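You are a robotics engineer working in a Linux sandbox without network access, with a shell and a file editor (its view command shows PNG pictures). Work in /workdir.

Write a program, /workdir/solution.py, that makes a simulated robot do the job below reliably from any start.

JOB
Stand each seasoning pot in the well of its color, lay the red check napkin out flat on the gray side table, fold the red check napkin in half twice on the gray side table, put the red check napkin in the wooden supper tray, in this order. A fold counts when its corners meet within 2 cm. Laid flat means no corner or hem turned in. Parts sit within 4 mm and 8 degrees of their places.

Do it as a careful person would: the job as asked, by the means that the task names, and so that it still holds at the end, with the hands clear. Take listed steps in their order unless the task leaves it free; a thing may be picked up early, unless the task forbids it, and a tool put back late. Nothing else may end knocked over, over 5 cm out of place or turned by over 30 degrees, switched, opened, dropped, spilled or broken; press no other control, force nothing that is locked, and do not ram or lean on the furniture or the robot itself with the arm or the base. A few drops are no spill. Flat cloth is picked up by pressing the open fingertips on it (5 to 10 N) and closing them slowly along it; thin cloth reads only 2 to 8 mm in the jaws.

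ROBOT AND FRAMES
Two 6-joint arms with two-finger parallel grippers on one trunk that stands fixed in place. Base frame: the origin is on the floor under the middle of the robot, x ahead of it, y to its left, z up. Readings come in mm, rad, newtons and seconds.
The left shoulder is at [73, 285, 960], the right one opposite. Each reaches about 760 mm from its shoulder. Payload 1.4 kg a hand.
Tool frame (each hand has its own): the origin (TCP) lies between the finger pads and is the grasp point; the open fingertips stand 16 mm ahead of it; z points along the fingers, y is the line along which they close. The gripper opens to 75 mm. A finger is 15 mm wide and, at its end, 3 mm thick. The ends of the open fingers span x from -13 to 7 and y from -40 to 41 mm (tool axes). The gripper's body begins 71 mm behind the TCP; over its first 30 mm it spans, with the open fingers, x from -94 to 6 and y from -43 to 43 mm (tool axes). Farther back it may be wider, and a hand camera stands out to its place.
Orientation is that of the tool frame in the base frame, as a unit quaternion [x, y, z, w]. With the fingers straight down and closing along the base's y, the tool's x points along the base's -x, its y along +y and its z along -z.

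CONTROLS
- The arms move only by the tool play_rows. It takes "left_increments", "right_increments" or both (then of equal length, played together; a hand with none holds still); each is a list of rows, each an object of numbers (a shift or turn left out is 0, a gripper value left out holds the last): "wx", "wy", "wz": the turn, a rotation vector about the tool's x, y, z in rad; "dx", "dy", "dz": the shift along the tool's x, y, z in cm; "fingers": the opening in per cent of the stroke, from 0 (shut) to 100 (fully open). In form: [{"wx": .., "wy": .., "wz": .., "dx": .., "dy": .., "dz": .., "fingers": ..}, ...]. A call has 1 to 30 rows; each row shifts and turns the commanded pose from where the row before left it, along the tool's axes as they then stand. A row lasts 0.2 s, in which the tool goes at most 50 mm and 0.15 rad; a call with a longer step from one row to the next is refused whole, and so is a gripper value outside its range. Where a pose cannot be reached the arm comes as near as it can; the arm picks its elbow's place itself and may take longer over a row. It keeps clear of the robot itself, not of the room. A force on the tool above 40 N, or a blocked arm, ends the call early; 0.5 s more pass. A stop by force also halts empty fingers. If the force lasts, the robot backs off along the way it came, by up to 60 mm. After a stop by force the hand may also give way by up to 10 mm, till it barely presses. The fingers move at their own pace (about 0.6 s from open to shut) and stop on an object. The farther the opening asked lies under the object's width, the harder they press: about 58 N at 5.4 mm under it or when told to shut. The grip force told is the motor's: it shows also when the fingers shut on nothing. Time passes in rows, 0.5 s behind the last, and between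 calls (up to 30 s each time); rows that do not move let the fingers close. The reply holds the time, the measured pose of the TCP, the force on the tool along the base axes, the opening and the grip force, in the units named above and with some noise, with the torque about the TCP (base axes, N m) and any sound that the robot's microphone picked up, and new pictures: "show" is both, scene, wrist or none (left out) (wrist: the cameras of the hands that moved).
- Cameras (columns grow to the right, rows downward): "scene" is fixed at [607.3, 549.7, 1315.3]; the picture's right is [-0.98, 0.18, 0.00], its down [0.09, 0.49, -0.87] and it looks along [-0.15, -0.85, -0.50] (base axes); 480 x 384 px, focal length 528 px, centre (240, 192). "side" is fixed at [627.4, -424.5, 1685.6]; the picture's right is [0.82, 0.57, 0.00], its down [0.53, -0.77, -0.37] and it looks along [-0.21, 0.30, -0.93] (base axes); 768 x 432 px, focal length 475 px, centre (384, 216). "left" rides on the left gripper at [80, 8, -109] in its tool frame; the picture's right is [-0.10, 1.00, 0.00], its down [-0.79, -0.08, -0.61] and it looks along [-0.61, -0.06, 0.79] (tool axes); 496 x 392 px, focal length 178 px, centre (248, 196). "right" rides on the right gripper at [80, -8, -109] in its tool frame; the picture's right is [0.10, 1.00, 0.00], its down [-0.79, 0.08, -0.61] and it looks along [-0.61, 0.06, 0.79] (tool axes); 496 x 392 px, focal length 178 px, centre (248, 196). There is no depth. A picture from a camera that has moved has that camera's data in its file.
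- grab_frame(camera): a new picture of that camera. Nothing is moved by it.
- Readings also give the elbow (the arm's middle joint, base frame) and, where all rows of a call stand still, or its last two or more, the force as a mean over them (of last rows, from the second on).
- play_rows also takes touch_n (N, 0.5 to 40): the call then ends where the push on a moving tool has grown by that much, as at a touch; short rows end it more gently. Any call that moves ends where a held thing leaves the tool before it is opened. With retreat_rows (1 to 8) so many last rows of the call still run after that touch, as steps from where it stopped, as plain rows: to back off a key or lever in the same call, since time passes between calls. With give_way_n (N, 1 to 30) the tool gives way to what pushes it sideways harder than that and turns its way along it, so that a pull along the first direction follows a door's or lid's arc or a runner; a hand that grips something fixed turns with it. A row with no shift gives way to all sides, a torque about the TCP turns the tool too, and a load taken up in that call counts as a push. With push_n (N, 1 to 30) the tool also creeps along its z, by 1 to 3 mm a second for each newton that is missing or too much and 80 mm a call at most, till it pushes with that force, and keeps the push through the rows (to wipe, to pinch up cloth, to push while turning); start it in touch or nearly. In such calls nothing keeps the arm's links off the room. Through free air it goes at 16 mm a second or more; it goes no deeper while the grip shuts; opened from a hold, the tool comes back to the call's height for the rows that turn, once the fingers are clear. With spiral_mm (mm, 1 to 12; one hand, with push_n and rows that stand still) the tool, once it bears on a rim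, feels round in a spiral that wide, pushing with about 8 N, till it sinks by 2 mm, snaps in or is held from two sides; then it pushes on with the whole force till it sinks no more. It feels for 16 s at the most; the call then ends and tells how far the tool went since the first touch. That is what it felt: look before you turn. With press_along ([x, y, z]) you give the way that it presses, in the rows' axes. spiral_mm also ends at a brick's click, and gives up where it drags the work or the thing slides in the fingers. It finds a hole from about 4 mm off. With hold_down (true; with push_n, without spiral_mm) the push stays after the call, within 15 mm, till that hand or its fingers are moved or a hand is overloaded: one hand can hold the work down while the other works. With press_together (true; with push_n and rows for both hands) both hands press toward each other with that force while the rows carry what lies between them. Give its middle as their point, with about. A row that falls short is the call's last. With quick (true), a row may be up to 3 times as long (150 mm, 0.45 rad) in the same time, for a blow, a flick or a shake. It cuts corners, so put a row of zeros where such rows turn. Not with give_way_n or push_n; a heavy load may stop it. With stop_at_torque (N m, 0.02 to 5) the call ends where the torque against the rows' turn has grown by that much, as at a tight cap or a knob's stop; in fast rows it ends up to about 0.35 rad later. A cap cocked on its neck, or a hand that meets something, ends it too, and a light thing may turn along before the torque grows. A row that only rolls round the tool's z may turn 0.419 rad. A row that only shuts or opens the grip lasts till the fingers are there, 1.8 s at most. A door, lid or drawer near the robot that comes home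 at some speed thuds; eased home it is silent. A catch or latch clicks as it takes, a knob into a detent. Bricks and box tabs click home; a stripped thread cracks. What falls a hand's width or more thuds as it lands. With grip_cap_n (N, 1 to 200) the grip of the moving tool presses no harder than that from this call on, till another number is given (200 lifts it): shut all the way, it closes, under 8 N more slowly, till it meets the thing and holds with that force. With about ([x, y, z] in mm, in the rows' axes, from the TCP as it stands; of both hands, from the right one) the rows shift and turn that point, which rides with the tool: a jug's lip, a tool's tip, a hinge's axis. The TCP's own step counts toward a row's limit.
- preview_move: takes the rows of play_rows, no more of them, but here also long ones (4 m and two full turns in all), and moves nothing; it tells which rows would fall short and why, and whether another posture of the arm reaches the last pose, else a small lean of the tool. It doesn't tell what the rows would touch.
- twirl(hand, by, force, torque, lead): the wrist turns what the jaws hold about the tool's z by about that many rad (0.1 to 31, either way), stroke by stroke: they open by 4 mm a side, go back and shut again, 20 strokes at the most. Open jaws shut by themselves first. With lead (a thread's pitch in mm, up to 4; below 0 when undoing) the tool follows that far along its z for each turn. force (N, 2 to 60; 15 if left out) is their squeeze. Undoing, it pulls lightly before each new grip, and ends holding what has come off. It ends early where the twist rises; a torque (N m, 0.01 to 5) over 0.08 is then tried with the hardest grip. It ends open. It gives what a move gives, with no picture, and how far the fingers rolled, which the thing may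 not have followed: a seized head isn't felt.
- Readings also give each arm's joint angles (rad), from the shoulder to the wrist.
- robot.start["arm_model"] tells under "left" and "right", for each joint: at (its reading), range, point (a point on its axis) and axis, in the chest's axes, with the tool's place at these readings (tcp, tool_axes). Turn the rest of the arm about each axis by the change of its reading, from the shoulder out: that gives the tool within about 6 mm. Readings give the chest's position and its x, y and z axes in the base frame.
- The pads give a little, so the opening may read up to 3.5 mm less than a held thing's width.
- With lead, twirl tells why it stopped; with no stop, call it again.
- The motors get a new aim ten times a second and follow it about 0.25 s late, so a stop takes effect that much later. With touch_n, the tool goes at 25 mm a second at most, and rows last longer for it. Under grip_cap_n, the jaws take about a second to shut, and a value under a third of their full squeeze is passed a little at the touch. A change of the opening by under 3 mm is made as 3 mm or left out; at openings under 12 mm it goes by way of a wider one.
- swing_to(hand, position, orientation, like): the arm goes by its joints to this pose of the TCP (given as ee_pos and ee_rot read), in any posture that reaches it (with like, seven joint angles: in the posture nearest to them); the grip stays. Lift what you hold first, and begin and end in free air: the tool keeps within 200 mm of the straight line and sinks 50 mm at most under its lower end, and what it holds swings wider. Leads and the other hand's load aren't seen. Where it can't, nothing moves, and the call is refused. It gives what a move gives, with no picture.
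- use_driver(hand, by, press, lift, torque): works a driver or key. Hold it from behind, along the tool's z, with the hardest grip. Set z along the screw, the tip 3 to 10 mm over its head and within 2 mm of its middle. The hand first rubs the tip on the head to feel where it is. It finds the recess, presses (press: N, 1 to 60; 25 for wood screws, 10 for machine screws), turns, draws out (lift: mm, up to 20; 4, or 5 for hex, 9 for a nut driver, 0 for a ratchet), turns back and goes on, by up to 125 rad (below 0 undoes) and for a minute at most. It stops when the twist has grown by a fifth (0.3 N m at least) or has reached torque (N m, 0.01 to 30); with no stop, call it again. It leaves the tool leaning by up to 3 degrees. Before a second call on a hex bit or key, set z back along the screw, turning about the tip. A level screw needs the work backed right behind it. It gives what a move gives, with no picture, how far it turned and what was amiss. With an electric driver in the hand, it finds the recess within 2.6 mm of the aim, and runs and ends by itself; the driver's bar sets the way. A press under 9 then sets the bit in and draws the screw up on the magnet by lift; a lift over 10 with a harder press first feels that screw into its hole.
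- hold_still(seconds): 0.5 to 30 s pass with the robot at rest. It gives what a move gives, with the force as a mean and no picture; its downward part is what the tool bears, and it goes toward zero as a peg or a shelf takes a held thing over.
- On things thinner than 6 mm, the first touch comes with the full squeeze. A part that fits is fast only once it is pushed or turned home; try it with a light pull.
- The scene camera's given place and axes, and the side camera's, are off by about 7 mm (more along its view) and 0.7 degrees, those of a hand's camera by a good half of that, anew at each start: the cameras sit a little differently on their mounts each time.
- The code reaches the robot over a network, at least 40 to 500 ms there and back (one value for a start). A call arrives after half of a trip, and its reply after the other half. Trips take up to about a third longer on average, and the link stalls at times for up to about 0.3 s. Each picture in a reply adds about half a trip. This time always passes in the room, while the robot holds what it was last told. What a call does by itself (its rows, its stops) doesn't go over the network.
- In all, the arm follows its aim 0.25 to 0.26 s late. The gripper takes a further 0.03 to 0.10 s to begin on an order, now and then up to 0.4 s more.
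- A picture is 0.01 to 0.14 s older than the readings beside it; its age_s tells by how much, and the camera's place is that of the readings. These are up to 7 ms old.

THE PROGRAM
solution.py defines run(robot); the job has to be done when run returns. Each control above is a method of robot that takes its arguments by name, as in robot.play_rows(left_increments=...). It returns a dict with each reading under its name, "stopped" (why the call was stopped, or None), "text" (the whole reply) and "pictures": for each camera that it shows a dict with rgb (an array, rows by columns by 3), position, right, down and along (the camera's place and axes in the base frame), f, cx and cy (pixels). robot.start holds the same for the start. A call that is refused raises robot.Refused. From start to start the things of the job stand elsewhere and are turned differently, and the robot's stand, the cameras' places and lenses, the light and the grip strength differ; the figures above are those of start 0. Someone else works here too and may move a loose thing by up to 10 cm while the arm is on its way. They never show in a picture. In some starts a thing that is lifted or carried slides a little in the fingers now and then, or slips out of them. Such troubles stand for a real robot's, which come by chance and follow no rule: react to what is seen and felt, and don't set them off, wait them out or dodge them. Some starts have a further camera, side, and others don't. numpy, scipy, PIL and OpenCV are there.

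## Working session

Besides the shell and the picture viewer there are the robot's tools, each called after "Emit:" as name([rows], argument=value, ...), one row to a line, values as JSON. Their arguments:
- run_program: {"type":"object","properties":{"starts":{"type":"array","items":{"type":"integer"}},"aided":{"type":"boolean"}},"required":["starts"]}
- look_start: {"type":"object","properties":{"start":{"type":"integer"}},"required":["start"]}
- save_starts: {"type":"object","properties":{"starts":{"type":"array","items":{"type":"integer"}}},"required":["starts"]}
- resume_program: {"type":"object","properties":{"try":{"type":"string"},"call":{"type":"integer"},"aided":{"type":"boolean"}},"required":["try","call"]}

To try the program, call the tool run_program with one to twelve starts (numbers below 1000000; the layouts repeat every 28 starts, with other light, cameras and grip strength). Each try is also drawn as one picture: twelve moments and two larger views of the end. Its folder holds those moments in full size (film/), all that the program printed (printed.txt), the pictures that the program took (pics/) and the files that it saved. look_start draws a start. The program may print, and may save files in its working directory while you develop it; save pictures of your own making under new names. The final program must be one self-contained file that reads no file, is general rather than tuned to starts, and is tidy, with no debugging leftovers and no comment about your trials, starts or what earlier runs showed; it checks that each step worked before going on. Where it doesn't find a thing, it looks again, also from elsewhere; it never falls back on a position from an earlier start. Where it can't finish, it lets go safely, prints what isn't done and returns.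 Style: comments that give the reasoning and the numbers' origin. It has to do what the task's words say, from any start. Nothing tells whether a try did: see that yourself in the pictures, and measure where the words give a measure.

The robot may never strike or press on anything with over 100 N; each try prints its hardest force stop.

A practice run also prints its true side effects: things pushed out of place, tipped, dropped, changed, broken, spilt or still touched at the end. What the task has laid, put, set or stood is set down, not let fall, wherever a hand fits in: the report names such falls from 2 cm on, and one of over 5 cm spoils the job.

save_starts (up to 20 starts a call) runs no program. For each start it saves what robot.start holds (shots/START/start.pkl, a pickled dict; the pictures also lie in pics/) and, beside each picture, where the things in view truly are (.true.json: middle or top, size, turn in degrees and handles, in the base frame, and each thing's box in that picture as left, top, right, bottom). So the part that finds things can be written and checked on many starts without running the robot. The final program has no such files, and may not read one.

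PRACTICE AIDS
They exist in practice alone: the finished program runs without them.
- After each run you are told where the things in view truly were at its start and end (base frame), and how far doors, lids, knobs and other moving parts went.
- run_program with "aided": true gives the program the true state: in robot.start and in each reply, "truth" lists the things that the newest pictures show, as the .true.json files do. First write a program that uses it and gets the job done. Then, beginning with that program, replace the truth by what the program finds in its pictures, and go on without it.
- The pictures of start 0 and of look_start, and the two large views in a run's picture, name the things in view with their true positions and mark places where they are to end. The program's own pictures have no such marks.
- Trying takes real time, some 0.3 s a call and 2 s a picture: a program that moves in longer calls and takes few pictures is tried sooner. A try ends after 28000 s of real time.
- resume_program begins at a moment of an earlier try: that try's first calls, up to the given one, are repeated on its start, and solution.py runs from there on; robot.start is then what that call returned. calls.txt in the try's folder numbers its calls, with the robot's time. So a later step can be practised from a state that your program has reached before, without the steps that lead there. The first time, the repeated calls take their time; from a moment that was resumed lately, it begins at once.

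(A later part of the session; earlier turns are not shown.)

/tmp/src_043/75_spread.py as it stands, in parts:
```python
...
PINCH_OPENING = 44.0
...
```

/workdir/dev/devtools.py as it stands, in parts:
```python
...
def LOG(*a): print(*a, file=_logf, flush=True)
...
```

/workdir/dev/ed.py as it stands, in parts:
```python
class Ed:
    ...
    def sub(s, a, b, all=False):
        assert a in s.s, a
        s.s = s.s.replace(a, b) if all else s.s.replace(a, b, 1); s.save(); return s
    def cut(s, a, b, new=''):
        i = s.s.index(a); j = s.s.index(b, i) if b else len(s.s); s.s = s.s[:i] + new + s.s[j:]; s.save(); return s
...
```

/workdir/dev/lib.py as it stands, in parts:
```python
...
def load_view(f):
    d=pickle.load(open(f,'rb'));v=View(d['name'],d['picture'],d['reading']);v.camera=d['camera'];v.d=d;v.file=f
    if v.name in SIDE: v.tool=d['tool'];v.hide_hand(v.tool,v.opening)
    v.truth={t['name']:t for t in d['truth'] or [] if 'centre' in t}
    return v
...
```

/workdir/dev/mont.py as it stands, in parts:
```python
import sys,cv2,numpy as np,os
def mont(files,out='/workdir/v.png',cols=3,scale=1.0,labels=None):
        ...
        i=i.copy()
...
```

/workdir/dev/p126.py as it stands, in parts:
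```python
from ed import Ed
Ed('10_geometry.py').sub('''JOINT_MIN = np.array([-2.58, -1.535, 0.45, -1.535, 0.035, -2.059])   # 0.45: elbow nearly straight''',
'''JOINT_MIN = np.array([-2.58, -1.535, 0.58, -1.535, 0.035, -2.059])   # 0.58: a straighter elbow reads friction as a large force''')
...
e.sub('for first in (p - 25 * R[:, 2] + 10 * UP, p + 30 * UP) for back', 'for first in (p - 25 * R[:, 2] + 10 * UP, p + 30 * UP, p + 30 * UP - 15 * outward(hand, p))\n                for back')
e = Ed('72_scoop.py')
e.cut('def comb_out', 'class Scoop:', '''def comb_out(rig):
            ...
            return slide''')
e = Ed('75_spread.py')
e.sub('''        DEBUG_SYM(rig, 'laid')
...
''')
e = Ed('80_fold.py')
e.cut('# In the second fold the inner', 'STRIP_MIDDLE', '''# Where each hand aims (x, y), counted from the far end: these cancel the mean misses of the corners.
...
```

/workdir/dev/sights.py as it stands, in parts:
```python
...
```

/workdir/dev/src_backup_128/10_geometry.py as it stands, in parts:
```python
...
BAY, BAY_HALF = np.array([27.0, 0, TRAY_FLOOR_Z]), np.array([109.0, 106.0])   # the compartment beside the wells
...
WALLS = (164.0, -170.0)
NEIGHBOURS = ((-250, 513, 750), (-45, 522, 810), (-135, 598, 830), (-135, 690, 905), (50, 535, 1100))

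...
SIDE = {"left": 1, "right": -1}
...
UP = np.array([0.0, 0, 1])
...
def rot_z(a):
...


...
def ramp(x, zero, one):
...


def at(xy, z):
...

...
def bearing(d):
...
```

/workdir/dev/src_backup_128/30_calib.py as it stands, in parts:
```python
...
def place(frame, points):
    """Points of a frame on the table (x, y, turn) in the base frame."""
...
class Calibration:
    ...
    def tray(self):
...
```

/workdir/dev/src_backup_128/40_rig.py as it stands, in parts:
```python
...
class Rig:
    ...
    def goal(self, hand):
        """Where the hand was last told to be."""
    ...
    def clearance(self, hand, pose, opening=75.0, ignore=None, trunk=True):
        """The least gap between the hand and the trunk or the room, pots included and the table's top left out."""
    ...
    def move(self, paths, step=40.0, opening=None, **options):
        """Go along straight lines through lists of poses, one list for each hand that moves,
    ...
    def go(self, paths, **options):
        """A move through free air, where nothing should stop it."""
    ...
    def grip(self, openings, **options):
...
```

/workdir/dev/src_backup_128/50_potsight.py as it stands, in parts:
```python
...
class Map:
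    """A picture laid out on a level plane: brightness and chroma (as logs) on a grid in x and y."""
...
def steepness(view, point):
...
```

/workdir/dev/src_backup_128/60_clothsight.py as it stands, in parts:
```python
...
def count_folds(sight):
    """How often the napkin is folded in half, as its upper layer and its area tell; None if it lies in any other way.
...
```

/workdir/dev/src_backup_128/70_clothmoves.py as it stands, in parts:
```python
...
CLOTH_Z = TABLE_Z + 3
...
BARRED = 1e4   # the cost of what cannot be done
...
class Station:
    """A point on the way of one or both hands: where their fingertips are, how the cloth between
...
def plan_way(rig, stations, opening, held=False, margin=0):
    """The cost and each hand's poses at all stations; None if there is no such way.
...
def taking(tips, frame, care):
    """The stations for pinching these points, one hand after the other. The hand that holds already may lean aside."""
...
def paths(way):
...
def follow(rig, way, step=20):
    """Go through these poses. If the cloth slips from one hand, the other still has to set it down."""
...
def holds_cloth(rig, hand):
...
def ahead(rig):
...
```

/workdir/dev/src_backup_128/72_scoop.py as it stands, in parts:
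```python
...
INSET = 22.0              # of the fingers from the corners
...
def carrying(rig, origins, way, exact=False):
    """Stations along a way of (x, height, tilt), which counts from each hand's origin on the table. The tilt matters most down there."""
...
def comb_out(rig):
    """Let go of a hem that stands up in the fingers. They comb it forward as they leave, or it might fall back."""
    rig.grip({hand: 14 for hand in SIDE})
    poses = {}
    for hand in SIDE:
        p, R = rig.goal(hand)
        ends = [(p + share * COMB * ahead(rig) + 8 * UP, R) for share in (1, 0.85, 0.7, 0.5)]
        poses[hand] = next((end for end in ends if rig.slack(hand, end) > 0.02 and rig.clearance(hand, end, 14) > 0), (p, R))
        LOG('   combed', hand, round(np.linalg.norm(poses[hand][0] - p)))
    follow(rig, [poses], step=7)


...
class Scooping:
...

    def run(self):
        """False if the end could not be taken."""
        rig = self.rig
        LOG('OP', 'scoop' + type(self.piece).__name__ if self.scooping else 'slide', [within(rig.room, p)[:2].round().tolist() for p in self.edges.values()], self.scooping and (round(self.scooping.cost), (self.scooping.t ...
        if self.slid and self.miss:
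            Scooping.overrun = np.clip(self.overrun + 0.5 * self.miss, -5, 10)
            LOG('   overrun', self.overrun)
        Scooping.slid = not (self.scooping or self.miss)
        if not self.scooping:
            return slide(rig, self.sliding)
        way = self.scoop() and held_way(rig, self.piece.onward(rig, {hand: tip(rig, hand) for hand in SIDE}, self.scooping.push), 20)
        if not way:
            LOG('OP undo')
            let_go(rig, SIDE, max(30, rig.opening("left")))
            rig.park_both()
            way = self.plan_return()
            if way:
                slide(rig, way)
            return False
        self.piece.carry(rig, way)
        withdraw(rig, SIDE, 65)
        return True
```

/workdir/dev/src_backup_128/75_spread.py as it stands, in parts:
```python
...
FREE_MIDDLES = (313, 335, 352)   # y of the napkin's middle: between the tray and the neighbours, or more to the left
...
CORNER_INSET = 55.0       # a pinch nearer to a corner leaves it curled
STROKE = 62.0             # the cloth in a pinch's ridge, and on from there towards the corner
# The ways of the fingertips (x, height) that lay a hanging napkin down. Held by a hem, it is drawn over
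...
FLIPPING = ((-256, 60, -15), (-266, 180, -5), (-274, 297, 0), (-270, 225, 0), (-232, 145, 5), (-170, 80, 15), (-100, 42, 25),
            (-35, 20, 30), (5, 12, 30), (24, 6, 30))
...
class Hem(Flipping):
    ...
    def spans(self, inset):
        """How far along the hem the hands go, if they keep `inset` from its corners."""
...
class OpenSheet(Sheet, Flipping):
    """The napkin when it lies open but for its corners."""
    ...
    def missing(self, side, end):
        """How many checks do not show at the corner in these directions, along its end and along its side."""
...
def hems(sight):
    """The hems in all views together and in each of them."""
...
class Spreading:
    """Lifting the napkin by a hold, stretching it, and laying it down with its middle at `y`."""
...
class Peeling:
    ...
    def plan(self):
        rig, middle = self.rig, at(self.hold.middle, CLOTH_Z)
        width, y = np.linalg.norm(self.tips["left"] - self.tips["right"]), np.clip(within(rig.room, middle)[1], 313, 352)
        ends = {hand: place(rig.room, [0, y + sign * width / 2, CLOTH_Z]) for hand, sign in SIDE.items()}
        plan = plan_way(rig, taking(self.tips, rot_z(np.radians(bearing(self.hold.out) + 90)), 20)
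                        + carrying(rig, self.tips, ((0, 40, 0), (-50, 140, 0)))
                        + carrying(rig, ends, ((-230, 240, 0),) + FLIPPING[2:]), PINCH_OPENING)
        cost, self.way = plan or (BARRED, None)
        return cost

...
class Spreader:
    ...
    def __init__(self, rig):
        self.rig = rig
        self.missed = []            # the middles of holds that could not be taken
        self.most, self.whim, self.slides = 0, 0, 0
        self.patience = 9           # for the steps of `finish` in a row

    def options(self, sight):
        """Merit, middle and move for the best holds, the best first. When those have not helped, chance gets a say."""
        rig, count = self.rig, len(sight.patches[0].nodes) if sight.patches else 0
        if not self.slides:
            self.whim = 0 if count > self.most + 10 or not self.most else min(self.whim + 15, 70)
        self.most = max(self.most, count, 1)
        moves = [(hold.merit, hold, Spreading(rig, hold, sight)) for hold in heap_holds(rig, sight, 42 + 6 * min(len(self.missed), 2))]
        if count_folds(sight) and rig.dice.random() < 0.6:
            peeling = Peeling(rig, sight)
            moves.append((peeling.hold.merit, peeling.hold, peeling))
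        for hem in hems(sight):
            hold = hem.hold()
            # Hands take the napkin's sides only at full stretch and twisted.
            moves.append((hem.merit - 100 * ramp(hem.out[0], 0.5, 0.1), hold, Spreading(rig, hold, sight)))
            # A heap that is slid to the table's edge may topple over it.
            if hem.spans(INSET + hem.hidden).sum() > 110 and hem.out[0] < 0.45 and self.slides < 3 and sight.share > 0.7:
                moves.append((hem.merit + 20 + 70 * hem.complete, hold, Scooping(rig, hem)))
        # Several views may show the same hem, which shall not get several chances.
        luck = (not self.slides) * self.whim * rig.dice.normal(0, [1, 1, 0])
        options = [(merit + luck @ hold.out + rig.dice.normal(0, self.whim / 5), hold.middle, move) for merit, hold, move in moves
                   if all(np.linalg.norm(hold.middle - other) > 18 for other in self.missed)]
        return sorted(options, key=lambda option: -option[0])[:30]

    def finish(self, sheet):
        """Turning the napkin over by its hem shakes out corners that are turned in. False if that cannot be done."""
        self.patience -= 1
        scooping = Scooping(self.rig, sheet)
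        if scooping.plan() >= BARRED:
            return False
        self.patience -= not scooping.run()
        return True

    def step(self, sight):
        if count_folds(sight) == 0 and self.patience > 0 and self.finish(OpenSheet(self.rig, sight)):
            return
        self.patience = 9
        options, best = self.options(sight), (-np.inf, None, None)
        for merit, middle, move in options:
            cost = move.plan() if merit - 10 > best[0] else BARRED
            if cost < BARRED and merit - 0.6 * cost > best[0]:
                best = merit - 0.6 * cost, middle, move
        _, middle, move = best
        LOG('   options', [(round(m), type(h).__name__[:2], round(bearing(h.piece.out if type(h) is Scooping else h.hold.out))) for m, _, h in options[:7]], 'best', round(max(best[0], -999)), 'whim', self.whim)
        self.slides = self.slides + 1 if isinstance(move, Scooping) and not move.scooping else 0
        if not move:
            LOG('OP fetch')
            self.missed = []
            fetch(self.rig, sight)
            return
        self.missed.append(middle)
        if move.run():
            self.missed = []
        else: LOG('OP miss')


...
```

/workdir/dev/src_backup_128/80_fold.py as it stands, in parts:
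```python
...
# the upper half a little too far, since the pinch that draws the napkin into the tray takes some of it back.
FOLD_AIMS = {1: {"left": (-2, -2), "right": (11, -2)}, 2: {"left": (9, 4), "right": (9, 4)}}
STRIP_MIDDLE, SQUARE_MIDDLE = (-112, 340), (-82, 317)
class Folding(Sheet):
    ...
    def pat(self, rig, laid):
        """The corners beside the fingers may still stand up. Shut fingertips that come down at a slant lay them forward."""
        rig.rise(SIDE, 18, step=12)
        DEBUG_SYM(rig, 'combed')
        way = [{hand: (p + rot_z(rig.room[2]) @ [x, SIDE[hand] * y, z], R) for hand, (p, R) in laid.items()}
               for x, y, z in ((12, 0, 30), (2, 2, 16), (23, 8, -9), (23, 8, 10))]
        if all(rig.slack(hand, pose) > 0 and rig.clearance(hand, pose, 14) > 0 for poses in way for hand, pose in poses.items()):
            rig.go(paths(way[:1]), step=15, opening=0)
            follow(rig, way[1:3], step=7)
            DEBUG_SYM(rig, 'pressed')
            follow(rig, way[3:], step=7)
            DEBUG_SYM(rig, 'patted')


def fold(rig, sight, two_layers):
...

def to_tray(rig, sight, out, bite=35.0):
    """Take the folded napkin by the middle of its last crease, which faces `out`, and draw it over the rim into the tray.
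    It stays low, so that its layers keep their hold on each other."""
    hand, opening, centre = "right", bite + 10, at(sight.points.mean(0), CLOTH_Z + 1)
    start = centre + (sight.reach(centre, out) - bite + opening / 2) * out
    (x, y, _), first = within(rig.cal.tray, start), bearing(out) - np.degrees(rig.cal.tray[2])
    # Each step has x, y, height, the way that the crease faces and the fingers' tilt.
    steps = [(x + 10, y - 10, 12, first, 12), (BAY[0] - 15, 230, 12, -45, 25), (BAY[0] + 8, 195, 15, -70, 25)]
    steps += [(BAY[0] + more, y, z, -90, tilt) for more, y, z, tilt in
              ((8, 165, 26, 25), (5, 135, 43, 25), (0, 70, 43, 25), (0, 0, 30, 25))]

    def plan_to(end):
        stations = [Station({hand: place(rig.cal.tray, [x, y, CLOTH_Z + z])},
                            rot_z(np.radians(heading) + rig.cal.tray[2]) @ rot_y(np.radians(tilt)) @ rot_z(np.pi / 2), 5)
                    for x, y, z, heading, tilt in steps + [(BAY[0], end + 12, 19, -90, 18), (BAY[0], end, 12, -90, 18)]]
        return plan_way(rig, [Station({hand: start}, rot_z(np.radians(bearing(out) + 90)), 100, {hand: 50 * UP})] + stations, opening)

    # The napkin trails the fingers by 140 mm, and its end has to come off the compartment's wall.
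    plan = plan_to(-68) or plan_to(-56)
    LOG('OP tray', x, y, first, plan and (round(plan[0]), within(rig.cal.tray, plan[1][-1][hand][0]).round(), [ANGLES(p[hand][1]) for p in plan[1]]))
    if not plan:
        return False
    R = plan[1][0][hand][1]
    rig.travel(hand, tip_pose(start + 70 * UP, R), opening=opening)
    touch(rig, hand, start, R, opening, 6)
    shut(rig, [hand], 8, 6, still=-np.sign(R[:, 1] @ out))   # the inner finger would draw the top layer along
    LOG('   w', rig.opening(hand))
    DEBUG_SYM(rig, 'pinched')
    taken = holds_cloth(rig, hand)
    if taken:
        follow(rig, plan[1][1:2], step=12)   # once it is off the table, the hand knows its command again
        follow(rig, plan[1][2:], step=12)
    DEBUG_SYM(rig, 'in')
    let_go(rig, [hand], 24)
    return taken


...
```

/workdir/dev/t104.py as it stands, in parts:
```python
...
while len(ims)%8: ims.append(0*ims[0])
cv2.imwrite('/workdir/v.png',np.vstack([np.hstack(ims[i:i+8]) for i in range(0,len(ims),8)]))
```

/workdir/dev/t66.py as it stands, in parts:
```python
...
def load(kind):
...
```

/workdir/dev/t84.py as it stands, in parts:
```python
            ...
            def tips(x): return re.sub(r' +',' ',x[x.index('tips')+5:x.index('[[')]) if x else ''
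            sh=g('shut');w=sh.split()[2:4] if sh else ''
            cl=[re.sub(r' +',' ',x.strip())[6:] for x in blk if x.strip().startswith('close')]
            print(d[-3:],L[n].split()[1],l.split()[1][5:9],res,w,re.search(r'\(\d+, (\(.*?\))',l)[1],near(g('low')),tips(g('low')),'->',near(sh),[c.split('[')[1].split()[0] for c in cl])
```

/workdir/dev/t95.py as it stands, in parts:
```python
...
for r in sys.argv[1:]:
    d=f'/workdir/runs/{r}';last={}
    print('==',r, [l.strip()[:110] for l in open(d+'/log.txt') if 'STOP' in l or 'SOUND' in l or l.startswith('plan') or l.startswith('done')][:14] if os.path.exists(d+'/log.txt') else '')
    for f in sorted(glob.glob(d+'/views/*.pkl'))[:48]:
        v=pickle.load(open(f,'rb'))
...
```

```bash
cd /workdir/dev; python3 - <<'EOF'
from ed import Ed
e=Ed('80_fold.py')
e.sub('2: {"left": (9, 4), "right": (9, 4)}}','2: {"left": (7, 4), "right": (7, 4)}}').sub('"left": (-2, -2), "right": (11, -2)','"left": (-2, -1), "right": (11, -1)')
e.cut('    # Each step has x, y, height, the way that','    # The napkin trails', '''    # Each step has x, y, height and the way that the crease faces.
    steps = [(x + 10, y - 10, 13, first), (BAY[0] - 15, 230, 13, -45), (BAY[0] + 8, 195, 15, -70)]
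    steps += [(BAY[0] + more, y, z, -90) for more, y, z in ((8, 165, 26), (5, 135, 42), (0, 70, 42), (0, 0, 30))]

    def plan_to(end):
        stations = [Station({hand: place(rig.cal.tray, [x, y, CLOTH_Z + z])}, rot_z(np.radians(heading + 90) + rig.cal.tray[2]), 8)
                    for x, y, z, heading in steps + [(BAY[0], end + 12, 19, -90), (BAY[0], end, 12, -90)]]
        return plan_way(rig, [Station({hand: start}, rot_z(np.radians(bearing(out) + 90)), 100, {hand: 50 * UP})] + stations, opening)

''')
e.sub('''    It stays low, so that its layers keep their hold on each other."""''','''    It stays low and the fingers do not tilt, so that its layers keep their hold on each other."""''')
e.sub('''        follow(rig, plan[1][1:2], step=12)   # once it is off the table, the hand knows its command again
        follow(rig, plan[1][2:], step=12)
''','''        lift_clear(rig, hand)
        follow(rig, plan[1][1:], step=12)
''')
e.sub('''def to_tray(''','''def lift_clear(rig, hand):
    """After a push the command lies some way under the table. It is known again once the hand has come free."""
    for mm in (16, 6, 6, 6):
        if rig.touched[hand] < np.inf:
            p, R = rig.goal(hand)
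            follow(rig, [{hand: (p + mm * UP, R)}], step=12)


def to_tray(''')
e.sub('''            rig.go(paths(way[:1]), step=15, opening=0)
            follow(rig, way[1:3], step=7)
''','''            rig.go(paths(way[:1]), step=15, opening=0)
            if any(holds_cloth(rig, hand) for hand in SIDE):   # the hem has clung to a finger, and is back in the grip
                LOG('   clung')
                follow(rig, [{hand: (p + 8 * ahead(rig) + 3 * UP, R) for hand, (p, R) in laid.items()}], step=7)
                return comb_out(rig)
            follow(rig, way[1:3], step=7)
''')
e=Ed('72_scoop.py')
e.sub('''    rig.grip({hand: 14 for hand in SIDE})
    poses = {}
''','''    # The finger that goes ahead has to be 6 mm higher than the other, or it would drag the hem along.
    openings, poses = {hand: 6 / np.clip(abs(rig.goal(hand)[1][2, 1]), 0.2, 0.43) for hand in SIDE}, {}
    rig.grip(openings)
''').sub('rig.clearance(hand, end, 14) > 0','rig.clearance(hand, end, openings[hand]) > 0').sub("round(np.linalg.norm(poses[hand][0] - p)))","round(np.linalg.norm(poses[hand][0] - p)), round(openings[hand]))")
e=Ed('75_spread.py')
e.sub('''        self.patience = 9           # for the steps of `finish` in a row
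''','''        self.patience = 9           # for the steps of `finish` in a row
        self.flips = 0              # how often in a row the napkin has been turned over

    def better_side(self, sight):
        """A corner that is turned up at the near end, or under at the far one, outlasts any number of flips, each of which makes
        the one of the other. A quarter turn that takes it to the other end breaks this round. Returns the side to take for that."""
        corners = [(1, self.rig.dice.choice([-1, 1]))]
        if count_folds(sight) == 0:
            sheet = OpenSheet(self.rig, sight)
            corners += [(sum(sheet.missing(side * sheet.left, end * sheet.ahead)), -side * end) for side in (-1, 1) for end in (-1, 1)]
        LOG('   corners', corners)
        return max(corners, key=lambda corner: corner[0])[1]
''')
e.sub('''        for hem in hems(sight):
            hold = hem.hold()
            # Hands take the napkin's sides only at full stretch and twisted.
            moves.append((hem.merit - 100 * ramp(hem.out[0], 0.5, 0.1), hold, Spreading(rig, hold, sight)))
            # A heap that is slid to the table's edge may topple over it.
            if hem.spans(INSET + hem.hidden).sum() > 110 and hem.out[0] < 0.45 and self.slides < 3 and sight.share > 0.7:
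''','''        side = self.better_side(sight) if self.flips >= MOST_FLIPS else 0
        for hem in hems(sight):
            hold = hem.hold()
            # Hands take the napkin's sides only at full stretch and twisted.
            bonus = 260 + 90 * side * hem.out[1] if side and abs(hem.out[1]) > 0.7 else -100 * ramp(hem.out[0], 0.5, 0.1)
            moves.append((hem.merit + bonus, hold, Spreading(rig, hold, sight)))
            # A heap that is slid to the table's edge may topple over it.
            if hem.spans(INSET + hem.hidden).sum() > 110 and hem.out[0] < 0.45 and self.slides < 3 and sight.share > 0.7 and not side:
''')
e.sub('''        self.patience -= not scooping.run()
        return True
''','''        self.patience -= not self.make(scooping)
        return True

    def make(self, move):
        done = move.run()
        if done:
            self.flips = self.flips + bool(move.scooping) if isinstance(move, Scooping) else 0
        return done
''')
e.sub('''        if count_folds(sight) == 0 and self.patience > 0 and self.finish(OpenSheet(self.rig, sight)):''','''        if count_folds(sight) == 0 and self.patience > 0 and self.flips < MOST_FLIPS and self.finish(OpenSheet(self.rig, sight)):''')
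e.sub('''        if move.run():
            self.missed = []''','''        if self.make(move):
            self.missed = []''')
e.sub('''STROKE = 62.0 ''','''MOST_FLIPS = 2            # in a row; a corner that outlasts these outlasts any
STROKE = 62.0 ''')
e.cut('''        rig, middle = self.rig, at(self.hold.middle, CLOTH_Z)
        width, y =''','''    def run(self):
        LOG('OP peel')''','''        rig, width = self.rig, np.linalg.norm(self.tips["left"] - self.tips["right"])
        for y in FREE_MIDDLES:
            ends = {hand: place(rig.room, [0, y + sign * width / 2, CLOTH_Z]) for hand, sign in SIDE.items()}
            plan = plan_way(rig, taking(self.tips, rot_z(np.radians(bearing(self.hold.out) + 90)), 20)
                            + carrying(rig, self.tips, ((0, 40, 0), (-50, 140, 0)))
                            + carrying(rig, ends, ((-230, 240, 0),) + FLIPPING[2:]), PINCH_OPENING)
            if plan:
                cost, self.way = plan
                return cost
        return BARRED

''')
Ed('10_geometry.py').sub('(-45, 522, 810)','(-48, 518, 813)')
EOF
sed -n 10,22p ../src/10_geometry.py; sed -n 1,400p ../src/60_clothsight.py
```

```text
TRAY_HALF = np.array([144.0, 114.0])   # outside; the wells are at the -x end
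TRAY_RIM_Z, TRAY_FLOOR_Z, RING_Z = 764.0, 745.0, 762.0
BAY, BAY_HALF = np.array([27.0, 0, TRAY_FLOOR_Z]), np.array([109.0, 106.0])   # the compartment beside the wells
RING_RADIUS = 24.5
WELLS = np.array([[-111.2, (k - 1.5) * 54.33, RING_Z] for k in range(4)])
POT_RADIUS, POT_HEIGHT = 17.0, 57.0
# The tray stands in a corner of the room. In its frame: the wall behind it (x), the wall to its
# right (y), and the front, right side and top of boxes round other people's things and their leaning
# card on the table's left.
WALLS = (164.0, -170.0)
NEIGHBOURS = ((-250, 513, 750), (-48, 518, 813), (-135, 598, 830), (-135, 690, 905), (50, 535, 1100))

# The arms, from robot.start["arm_model"]; its third joint is fixed and is left out.


# ---------------------------------------------------------- seeing the napkin
CHECK, CHECKS = 14.8, 20   # the napkin has 20 by 20 checks: red where two stripes cross, pink on one, white on none


def disc(pixels):
    return cv2.getStructuringElement(cv2.MORPH_ELLIPSE, (pixels, pixels))


class Sight:
    """A level region seen from above, each point in the view that looks down on it most steeply."""

    def __init__(self, views, low, high, z):
        # The two hands' views disagree by some mm, so only those of the last hand are joined.
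        planes = [Map(view, low, high, z, 1.5) for view in views if view.name == views[-1].name]
        self.plane, self.xy = planes[0], planes[0].xy
        merit = np.array([cv2.erode(plane.seen, disc(5)) / (1 + (plane.lean(self.xy) ** 2).sum(2)) for plane in planes])
        best = merit.argmax(0)[None, ..., None]
        self.rgb = np.take_along_axis(np.array([plane.rgb for plane in planes]), best, 0)[0]
        self.seen = (merit.max(0) > 0).astype(np.float32)
        u, v = chroma(cv2.GaussianBlur(self.rgb, (0, 0), 0.7))
        # Red has u near 1.3, and pink a third of that; both less in a glaring light. Wood is yellower.
        tinted = (u > 0.22) & (v < 0.28) & (self.seen > 0)
        red = np.percentile(u[tinted], 80) if tinted.any() else 1.3
        tinted = (u > np.clip(0.19 * red, 0.13, 0.22)) & (v < 0.28) & (self.seen > 0)
        closed = cv2.morphologyEx(np.pad(tinted, 20).astype(np.uint8), cv2.MORPH_CLOSE, disc(19))[20:-20, 20:-20]
        self.reddish = cv2.morphologyEx(closed, cv2.MORPH_OPEN, disc(5))
        count, labels, stats, _ = cv2.connectedComponentsWithStats(self.reddish)
        self.cloth = (labels == 1 + stats[1:, 4].argmax() if count > 1 else labels > 0).astype(np.float32)
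        self.points = self.xy[self.cloth > 0]
        self.share = len(self.points) * (1.5 / CHECK / CHECKS) ** 2   # of the open napkin's area
        # The number of stripes at each point.
        red = np.percentile(u[self.cloth > 0], 88) if self.share else 1.3
        self.stripes = (np.interp(u / red, [0.06, 0.33, 0.9], [0, 1, 2]) * tinted.any() * (v < 0.35) * self.seen).astype(np.float32)
        places, reds = junctions(self)
        self.patches, self.checked = patches(self, places, reds), len(places) > 20   # a heap has 50 junctions; reddish wood has up to 5
        # Raised cloth is displaced differently in each view, which breaks the checks where two of them meet.
        self.parts = [Sight([view], low, high, z) for view in views if len(views) > 1]

    def read(self, layer, xy):
        return self.plane.read(layer, np.asarray(xy)[..., :2])

    def reach(self, point, direction):
        """How far the napkin goes on from this point."""
        return (self.read(self.cloth, point[:2] + np.arange(0, 250, 0.5)[:, None] * unit(direction[:2])) > 0.5).sum() / 2

    def shift_in(self, view, point, guess=np.zeros(3), most=13):
        """How far the cloth round `point` lies from here in another view, and how badly the two match.
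        The pattern repeats after two checks, so only at a corner can it be sought more than one check from the `guess`."""
        near = Sight([view], point + guess - 60, point + guess + 60, self.plane.z)
        weight = near.seen * np.exp(-0.5 * ((near.xy - (point + guess)[:2]) ** 2).sum(2) / 25 ** 2)
        shifts = guess[:2] + np.mgrid[-most:most + 1, -most:most + 1].reshape(2, -1).T
        misfit = np.array([(weight * (near.stripes - self.read(self.stripes, near.xy - shift)) ** 2).sum()
                           for shift in shifts]) / (weight.sum() + 1e-6)
        return at(shifts[misfit < misfit.min() + 0.01].mean(0), 0), misfit.min()

    def outline(self, point, along, out):
        """Points of the napkin's outline from `point` on, 5 mm apart, until it turns off by 35 degrees."""
        offsets = [0.0] * 5
        for s in range(5, 300, 5):
            across = offsets[-1] + np.arange(-12, 13)
            inside = self.read(self.cloth, point + s * along + across[:, None] * out) > 0.5
            offset = across[0] + inside.sum()
            if not inside[:3].all() or inside[-3:].any() or abs(offset - offsets[-5]) > 17:
                break
            offsets.append(offset)
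        return point + 5 * np.arange(len(offsets) - 4)[:, None] * along + np.array(offsets[4:])[:, None] * out


def align(views, low, high, z):
    """Shift each view so that flat cloth in it goes on from the view before it. A step of 5 mm would break the checks."""
    for before, view in zip(views, views[1:]):
        a, b = Sight([before], low, high, z), Sight([view], low, high, z)
        shared = a.xy[a.cloth * b.cloth > 0]
        if len(shared) > 3000:
            seam = shared[np.argsort(abs(np.linalg.norm(a.plane.lean(shared), axis=1) - np.linalg.norm(b.plane.lean(shared), axis=1)))[:1500]]
            shift, misfit = a.shift_in(view, at(seam.mean(0), z))
            LOG('   align', shift[:2], round(misfit, 2))
            if misfit < 0.1:
                view.camera = (view.camera[0] - shift,) + view.camera[1:]


def junctions(sight):
    """Places where a red, a white and two pink checks meet, and the direction to the red one."""
    step = sight.plane.step
    grid = np.mgrid[-7:8, -7:8].transpose(1, 2, 0) * step
    window = (np.linalg.norm(grid, axis=2) < 10.6).astype(np.float32)
    window /= window.sum()
    level = sight.stripes - 1
    angles = np.arange(0, 360, 10)
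    misfit = []
    for angle in angles:
        pattern = np.tanh(grid @ rot_z(np.radians(angle - 45))[:2, :2] / 2.5).mean(2).astype(np.float32)
        misfit.append((window * pattern ** 2).sum() - 2 * cv2.filter2D(level, -1, window * pattern))
    misfit = np.array(misfit) + cv2.filter2D(level ** 2, -1, window)
    least = misfit.min(0)
    i, j = np.nonzero((least < 0.14) & (least == cv2.erode(least, disc(11))))
    # Places and directions between the samples come from weighted means round each minimum.
    weight = np.exp(-misfit / 0.03).astype(np.float32)
    sums = [cv2.blur(layer, (5, 5))[i, j] for layer in
            (weight.sum(0), weight.sum(0)[..., None] * sight.xy, np.tensordot(weight, circle(36), (0, 0)))]
    places, reds = sums[1] / sums[0][:, None], unit(sums[2])
    # At a hem the table passes for a white check, but not for a pink one.
    across = 8 * reds[:, ::-1] * [-1, 1]
    true = np.minimum(sight.read(sight.stripes, places + across), sight.read(sight.stripes, places - across)) > 0.45
    return places[true], reds[true]


STEPS = np.array([[1, 0], [0, 1], [-1, 0], [0, -1]])


def linked(places, reds):
    """Which junctions are neighbours. Only the sides of whole checks count, so that a link
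    does not jump from one layer of cloth to another that happens to lie alike."""
    way = places[None] - places[:, None]
    along = unit(way)
    slant = (along * reds[:, None]).sum(2)
    mirrored = reds[:, None] - 2 * slant[..., None] * along   # a neighbour's red check is the mirror image
    links = ((abs(np.linalg.norm(way, axis=2) - CHECK) < 4.5) & (abs(abs(slant) - 0.69) < 0.23)
             & ((mirrored * reds[None]).sum(2) > 0.9))
    links = (links & links.T).astype(np.float32)
    diagonal = (links @ links == 2) & ~np.eye(len(places), dtype=bool)
    return (links > 0) & (diagonal.astype(np.float32) @ links > 0)


class Patch:
    """A piece of the napkin whose checks can be followed without a break. `nodes` holds, for each
    junction's column and row, its place and the directions of rising columns and rows there.
    `hems` holds, for each of the STEPS, the junctions in the last line before a hem."""

    def __init__(self, sight, places, reds, links, seed, taken):
        self.nodes = {}
        queue = [((0, 0), seed)]
        for index, k in queue:
            if index not in self.nodes and not taken[k]:
                axes = rot_z(np.radians(bearing(reds[k]) - bearing((-1.0) ** np.array(index))))[:2, :2].T
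                self.nodes[index], taken[k] = (places[k], axes), True
                queue += [(tuple(index + STEPS[(STEPS @ axes @ (places[j] - places[k])).argmax()]), j)
                          for j in np.flatnonzero(links[k])]
        self.hems = []
        for out in STEPS:
            last = [index for index in self.nodes if tuple(index + out) not in self.nodes
                    and abs(self.hem_depth(sight, index, out) - CHECK) < 4.5]
            lines = [out @ index for index in last]
            self.hems.append([index for index in last if out @ index == max(lines, key=lines.count)])

    def lines(self):
        """For each of the STEPS, how many of them lead to the last line of junctions."""
        return np.array([out @ hem[0] if hem else max(out @ index for index in self.nodes)
                         for out, hem in zip(STEPS, self.hems)])

    def frame(self, heading):
        """The middle's column and row, and the step that leads towards `heading`."""
        lines = self.lines()
        middle = (lines[:2] - lines[2:]) / 2
        return middle, STEPS[(STEPS @ self.around(middle, 5)[1] @ towards(heading)[:2]).argmax()]

    def steps_across(self, step):
        """The number of steps from the first line of junctions to the last one."""
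        return self.lines()[STEPS @ step != 0].sum()

    def around(self, index, reach=2.0):
        """The place at this column and row, which need not be whole, and the steps to the next ones."""
        offsets = np.array(list(self.nodes)) - index
        weight = 1 / (1 + ((offsets / reach) ** 2).sum(1, keepdims=True)) ** 2
        places = np.array([place for place, _ in self.nodes.values()])
        fit = np.linalg.lstsq(weight * np.c_[np.ones(len(offsets)), offsets], weight * places, rcond=None)[0]
        return fit[0], fit[1:]

    def shows(self, sight, index, out):
        """Whether there is cloth at this column and row, unlike the table farther `out`. Of all checks the pink
        ones differ least from the table, by 0.22, and the table differs from itself by up to 0.12."""
        point, steps = self.around(index)
        grid = np.mgrid[-1:2:2, -1:2:2].reshape(2, -1).T * 0.75
        here, beyond = (np.log(1 + sight.read(sight.rgb, p + grid).mean(0)) for p in (point, point + 18 * unit(out @ steps)))
        return np.linalg.norm(here - beyond) > 0.16

    def hem_depth(self, sight, index, out):
        """How far beyond a junction, in the grid's direction `out`, the checks end on the bare table; or 0."""
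        place, axes = self.nodes[index]
        red = (-1.0) ** np.array(index)   # towards the stripes
        along = (red * (out == 0)) @ axes
        depths = np.arange(3, 28.0)
        lines = place + depths[:, None, None] * (out @ axes) + CHECK / 2 * np.array([[-1], [0.7], [1], [1.3]]) * along
        stripes = sight.read(sight.stripes, lines)
        plain, striped, level = stripes[:, 0], stripes[:, 1:].mean(1), 1 + (red @ out > 0)
        if (sight.read(sight.seen, lines).min() < 0.9 or max(striped[-7:].mean(), plain[-7:].mean()) > 0.25
                or abs(striped[:7].mean() - level) > 0.5 or abs(plain[:7].mean() - level + 1) > 0.45):
            return 0
        return depths[3] + (striped[3:] > 0.4 * striped[2:7].mean()).sum() - 0.5


def patches(sight, places, reds):
    """All patches, the largest first."""
    links = linked(places, reds)
    taken = ~links.any(1)
    found = [Patch(sight, places, reds, links, seed, taken) for seed in np.argsort(-links.sum(1)) if not taken[seed]]
    return sorted(found, key=lambda patch: -len(patch.nodes))


def lies_flat(sight):
    """All checks have to show, the outermost ones too: a corner or hem that is turned in leaves bare table there.
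    A single one away from the corners may be lost in a shadow."""
    patch = sight.patches[0] if sight.patches else None
    if not patch or len(patch.nodes) < 345 or any(patch.steps_across(step) != CHECKS - 2 for step in STEPS[:2]):
        return False
    middle, half = patch.frame(0)[0], (CHECKS - 1) / 2
    missing = [s for out, along in zip(STEPS, np.roll(STEPS, 1, 0)) for s in np.linspace(-half, half, CHECKS)
               if not patch.shows(sight, middle + half * out + s * along, out)]
    return len(missing) < 2 and all(abs(s) < half - 1 for s in missing)


def count_folds(sight):
    """How often the napkin is folded in half, as its upper layer and its area tell; None if it lies in any other way.
    There is room for two lines of junctions to be lost in a crease or over the table's edge."""
    if not sight.patches:
        return None
    patch = sight.patches[0]
    sides = sorted(patch.steps_across(step) + 2 for step in STEPS[:2])
    for folds, due in enumerate(([20, 20], [10, 20], [10, 10])):
        if (abs(np.subtract(sides, due)).max() <= 2 and len(patch.nodes) > 0.78 * np.prod(np.subtract(sides, 1))
                and 0.87 < sight.share * 2 ** folds < 1.1 + 0.1 * folds):
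            return folds
    return None


def extent(sight, heading, side):
    """How far all layers together reach across the upper one towards `heading`, within two checks of the `side` (a heading too)."""
    patch = sight.patches[0]
    (middle, step), aside = patch.frame(heading), patch.frame(side)[1]
    steps, last = patch.steps_across(step), patch.steps_across(aside) / 2
    reaches = [[sight.reach(point, sign * step @ axes) for point, axes in
                (patch.around(middle + (last - s) * aside + sign * (steps / 2 - 1) * step) for s in np.linspace(0, 2, 5))]
               for sign in (-1, 1)]
    return (steps - 2) * CHECK + np.max(reaches, 1).sum()


def overhang(sight, folds):
    """By how much a fold that has just been made is larger than the napkin's half at its corners, which lie ahead and,
    after the second fold, on the left. A corner that misses another one by 20 mm shows as 10 or more, unless it is hidden."""
    half = CHECK * CHECKS / 2
    if folds == 1:
        return max(extent(sight, 0, 90) - half, extent(sight, 0, -90) - half, extent(sight, 90, 0) - 2 * half - 5)
    return max(extent(sight, 0, 90), extent(sight, 90, 0)) - half


def side_facing(sight, heading):
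    """The direction of the upper layer's side that faces about towards `heading`."""
    middle, step = sight.patches[0].frame(heading)
    return unit(at(step @ sight.patches[0].around(middle, 3)[1], 0))
```

```bash
cd /workdir/dev; cat lib.py; cat > t97.py <<'EOF'
from lib import *
import os
rows=[]
for r,first in (('118_start122',31),('123_start150',23),('125_start174',23),('128_start180',23),('042_start6',32)):
    d=f'/workdir/runs/{r}';ims=[]
    for f in sorted(glob.glob(d+'/views/*.pkl'))[first-1:first+9]:
        v=pickle.load(open(f,'rb'))
        for t in v['truth'] or []:
            if 'centre' in t and 'pot' in t['name'] and t.get('tilt',0)>20 and len(ims)<6:
                w=load_view(f); c=np.array(t['centre'],float)
                m=Map(w,c-60,c+60,757,0.5); ims.append(cv2.putText(np.ascontiguousarray(np.rot90(m.rgb,2).clip(0,255).astype(np.uint8)),f[-13:-10]+' %.2f'%steepness(w,c),(3,14),0,.5,(255,255,0)))
    rows.append(np.hstack(ims+[np.zeros((240,240,3),np.uint8)]*(6-len(ims))))
cv2.imwrite('/workdir/v.png',np.vstack(rows)[:,:,::-1])
EOF
python3 t97.py
```

```text
import glob,pickle,sys,json
sys.path.insert(0,'/workdir/dev')
for _f in sorted(glob.glob('/workdir/src/[0-8]*.py')): exec(compile(open(_f).read(),_f,'exec'))
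np.set_printoptions(precision=2,suppress=True,linewidth=170)
from mont import mont
def truth_of(i):
    th={}
    for f in glob.glob(f'/workdir/shots/{i}/pics/*.true.json'):
        for t in json.load(open(f))['things']: th[t['name']+('_top' if 'top' in t else '')]=t
    return th
def load_view(f):
    d=pickle.load(open(f,'rb'));v=View(d['name'],d['picture'],d['reading']);v.camera=d['camera'];v.d=d;v.file=f
    if v.name in SIDE: v.tool=d['tool'];v.hide_hand(v.tool,v.opening)
    v.truth={t['name']:t for t in d['truth'] or [] if 'centre' in t}
    return v
def bgr(im): return np.clip(im[...,::-1],0,255).astype(np.uint8)
def ortho(v,x0,x1,y0,y1,res=1.,z=742):
    X,Y=np.meshgrid(np.arange(x1,x0,-res),np.arange(y1,y0,-res),indexing='ij')
    im=bgr(sample(v.image,v.project(np.stack([X,Y,0*X+z],-1)))*1.3).copy()
    for x in range(int(x0)//50*50+50,int(x1),50):
        for y in range(int(y0)//50*50+50,int(y1),50): cv2.circle(im,(int((y1-y)/res),int((x1-x)/res)),1,(255,255,0),-1)
        cv2.putText(im,str(x),(0,int((x1-x)/res)),0,.35,(255,255,0))
    for y in range(int(y0)//50*50+50,int(y1),50): cv2.putText(im,str(y),(int((y1-y)/res)-10,im.shape[0]-3),0,.35,(255,255,0))
    n=v.truth.get('red check napkin')
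    if n:
        for i,c in enumerate(n['own_corners']):
            c=v.on_plane(v.project(np.array(c,float)),z);cv2.putText(im,str(i),(int((y1-c[1])/res)+3,int((x1-c[0])/res)),0,.4,(0,255,0));cv2.circle(im,(int((y1-c[1])/res),int((x1-c[0])/res)),2,(0,255,0),-1)
    return im
class FakeRobot:
    def __init__(s, fixed):
        s.start={'pictures':{n:None for n in fixed},'t':1}
        for h in SIDE:
            p,R=np.array([215.,320*SIDE[h],1000]),aim(0,5)
            s.start.update({h+'_ee_pos':p,h+'_ee_rot':Rotation.from_matrix(R).as_quat(),h+'_joint angles':np.insert(inverse(h,p,R),2,0),h+'_gripper_width':75.})
def fake_rig(start,tray=None):
    state,cov,fixed=pickle.load(open(f'/workdir/cache/{start}.pkl','rb'))
    rig=Rig(FakeRobot(fixed));rig.cal.state,rig.cal.cov=state,cov
    if tray is not None: rig.cal.state[:3]=tray
    rig.room=rig.cal.tray.copy();rig.pots={c:well_top(rig,c) for c in COLOURS};return rig
def LOG(*a): pass
class KinRobot(FakeRobot):
    """kinematic stand-in, to catch slips of the pen; pictures: a flat image warped from a Sight"""
    Refused=RuntimeError
    def __init__(s,fixed,S=None):
        super().__init__(fixed);s.r=dict(s.start,stopped=None,text='',t=0);s.S=S;s.n=0
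        for h in SIDE: s.r[h+'_ft_force']=[0,0,0];s.r[h+'_moment']=[0,0,0]
    def play_rows(s,**k):
        s.r=dict(s.r);s.n+=1
        for h in SIDE:
            rows=k.get(h+'_increments')
            if not rows: continue
            assert 1<=len(rows)<=30
            p,R=read_pose(s.r,h)
            for row in rows:
                d=np.array([10*row.get(a,0) for a in ('dx','dy','dz')]);w=[row.get(a,0) for a in ('wx','wy','wz')]
                assert np.linalg.norm(d)<=(150 if k.get("quick") else 50) and np.linalg.norm(w)<=.15,row
                json.dumps(row)
                p=p+R@d;R=R@rot(w)
                if 'fingers' in row: assert 0<=row['fingers']<=100;s.r[h+'_gripper_width']=max(row['fingers']*.75,1.5)
            q=inverse(h,p,R)
            s.r.update({h+'_ee_pos':p,h+'_ee_rot':Rotation.from_matrix(R).as_quat()})
            if q is not None: s.r[h+'_joint angles']=np.insert(q,2,0)
        return s.r
    def preview_move(s,**k):
        assert all(len(r)<=30 for r in k.values());json.dumps(k);return {'text':'every row is in reach'}
    def grab_frame(s,camera):
        p,R=read_pose(s.r,camera if camera in SIDE else 'right');g=-SIDE.get(camera,-1)
        A=R@np.array([[.1*g,1,0],[-.79,.08*g,-.61],[-.61,.06*g,.79]]).T
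        pic=dict(rgb=np.full((392,496,3),120,np.uint8),position=p+R@[80,-8*g,-109],right=A[:,0],down=A[:,1],along=A[:,2],f=178,cx=248,cy=196)
        if s.S is not None and camera in SIDE:
            v=View(camera,pic,s.r);s.rig.cal.pose_view(v)
            im=s.S.read(s.S.rgb,v.on_plane(np.stack(np.meshgrid(np.arange(496)+.5,np.arange(392)+.5),-1),742));pic['rgb']=np.where(im>0,im,120).clip(0,255).astype(np.uint8)
        return {'pictures':{camera:pic}}
def kin_rig(start,S=None):
    rig=fake_rig(start,None if S is None else S.tray);rig.robot=KinRobot(rig.fixed,S);rig.robot.rig=rig;return rig
def ANGLES(R):
    d = R @ [0, 1, 0]; return int(round(np.degrees(np.arctan2(-d[0], d[1])))), int(round(np.degrees(np.arccos(-R[2, 2])))), int(round(np.degrees(np.arcsin(R[2,1]))))
def DEBUG_LOOK(*a): pass
def DEBUG_HOVER(*a): pass
def DEBUG_SYM(*a): pass
def hangs_even(rig): return True
def DEBUG_PICK(rig, l): return l[0]
def DEBUG_CORNER(*a): pass
```

View /workdir/v.png

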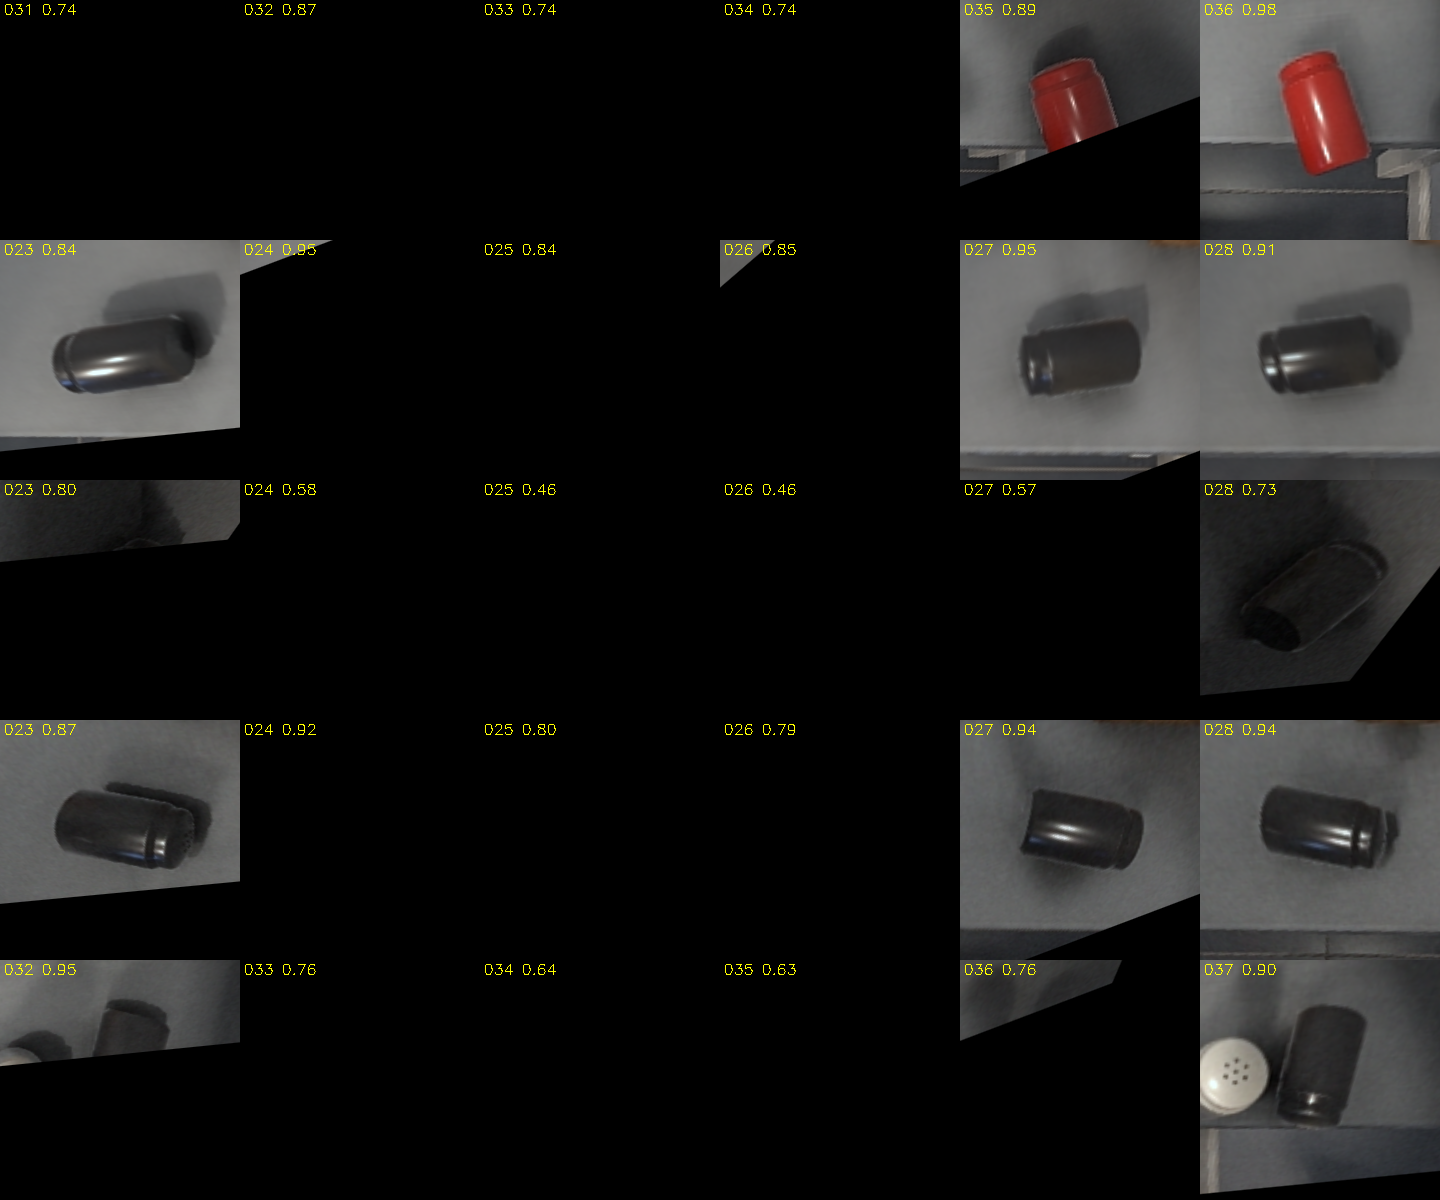

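```bash
cd /workdir/dev; cat t81.py; cat build.py; cd ..; python3 dev/t82.py 128 182 | cut -c1-200 | tail -22
```

```text
from sights import *
import lib,time
lib.DEBUG_STATE=lib.DEBUG_JUDGED=lambda *a:0;lib.DEBUG_GAP=lambda r,f,o:print("over",o) or 0
lib.LOG=lambda *a: print(*a) if a[0].startswith(('OP','   tilt','   align','   far','   errors','   combed')) else 0
for w in sys.argv[1:]:
  r,op,f=w.split(':')
  for tag,S,nn in list(surveys([r],op+'$'))[:1]:
    rig=kin_rig(int(r.split('start')[1]),S); print('==',tag,nn['lies_open'],rig.room[:2].round());t=time.time()
    N=Napkin(rig); N.folds=eval(f); N.crease=-50; N.steps=2
    lib.survey_cloth=lambda rig:S
    try: N.step()
    except Trouble as e: print('TROUBLE',e)
    print(round(time.time()-t,1),'s')
import glob,sys
files=sorted(glob.glob('/workdir/src/[0-8]*.py'))+(sys.argv[1:] or ['/workdir/src/90_run.py'])
open('/workdir/solution.py','w').write(''.join(open(f).read() for f in files))
STATE open 0.97 [356] folds 0 area | OP scoopOpenSheet [[-275.0, 437.0], [-277.0, 189.0]] (67, (-28, 0), [(
STATE open 0.99 [354] folds 0 area | OP slide [[-250.0, 439.0], [-248.0, 190.0]] None
STATE open 0.98 [354] folds 0 area | OP scoopOpenSheet [[-274.0, 436.0], [-278.0, 216.0]] (65, (-25, 0), [(
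STATE open 1.0 [356] folds 0 area  | OP slide [[-244.0, 437.0], [-247.0, 186.0]] None
STATE open 0.97 [355] folds 0 area | OP scoopHem [[-277.0, 437.0], [-277.0, 191.0]] (68, (-28, 0), [(-90, 4
STATE open 0.96 [355] folds 0 area | OP slide [[-246.0, 428.0], [-233.0, 205.0]] None
STATE open 0.96 [355] folds 0 area | OP scoopOpenSheet [[-274.0, 423.0], [-274.0, 174.0]] (72, (-25, 0), [(
STATE open 0.97 [356] folds 0 area | OP slide [[-244.0, 418.0], [-241.0, 166.0]] None
STATE open 0.98 [355] folds 0 area | OP scoopOpenSheet [[-276.0, 436.0], [-278.0, 192.0]] (69, (-25, 0), [(
STATE open 0.98 [351] folds 0 area | OP slide [[-249.0, 434.0], [-242.0, 210.0]] None
STATE open 0.97 [352] folds 0 area | OP scoopOpenSheet [[-277.0, 424.0], [-274.0, 175.0]] (72, (-25, 0), [(
STATE open 0.97 [355] folds 0 area | OP slide [[-242.0, 425.0], [-242.0, 171.0]] None
STATE open 0.96 [353] folds 0 area | OP scoopOpenSheet [[-274.0, 437.0], [-282.0, 189.0]] (71, (-25, 0), [(
STATE open 0.98 [353] folds 0 area | OP slide [[-249.0, 439.0], [-247.0, 216.0]] None
STATE open 0.97 [353] folds 0 area | OP scoopHem [[-275.0, 425.0], [-276.0, 202.0]] (68, (-28, 0), [(-90, 4
STATE open 0.96 [356] folds 0 area | OP slide [[-242.0, 434.0], [-251.0, 180.0]] None
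STATE open 0.96 [352] folds 0 area | OP scoopOpenSheet [[-275.0, 438.0], [-282.0, 190.0]] (71, (-25, 0), [(
STATE open 0.96 [352] folds 0 area | OP slide [[-248.0, 440.0], [-248.0, 218.0]] None
STATE open 0.99 [353] folds 0 area | OP scoopOpenSheet [[-276.0, 422.0], [-271.0, 177.0]] (69, (-28, 0), [(
STATE open 0.99 [357] folds 0 area | OP slide [[-244.0, 428.0], [-243.0, 174.0]] None
STATE open 0.96 [352] folds 0 area | OP scoopOpenSheet [[-275.0, 438.0], [-283.0, 189.0]] (71, (-25, 0), [(
OP undo
```

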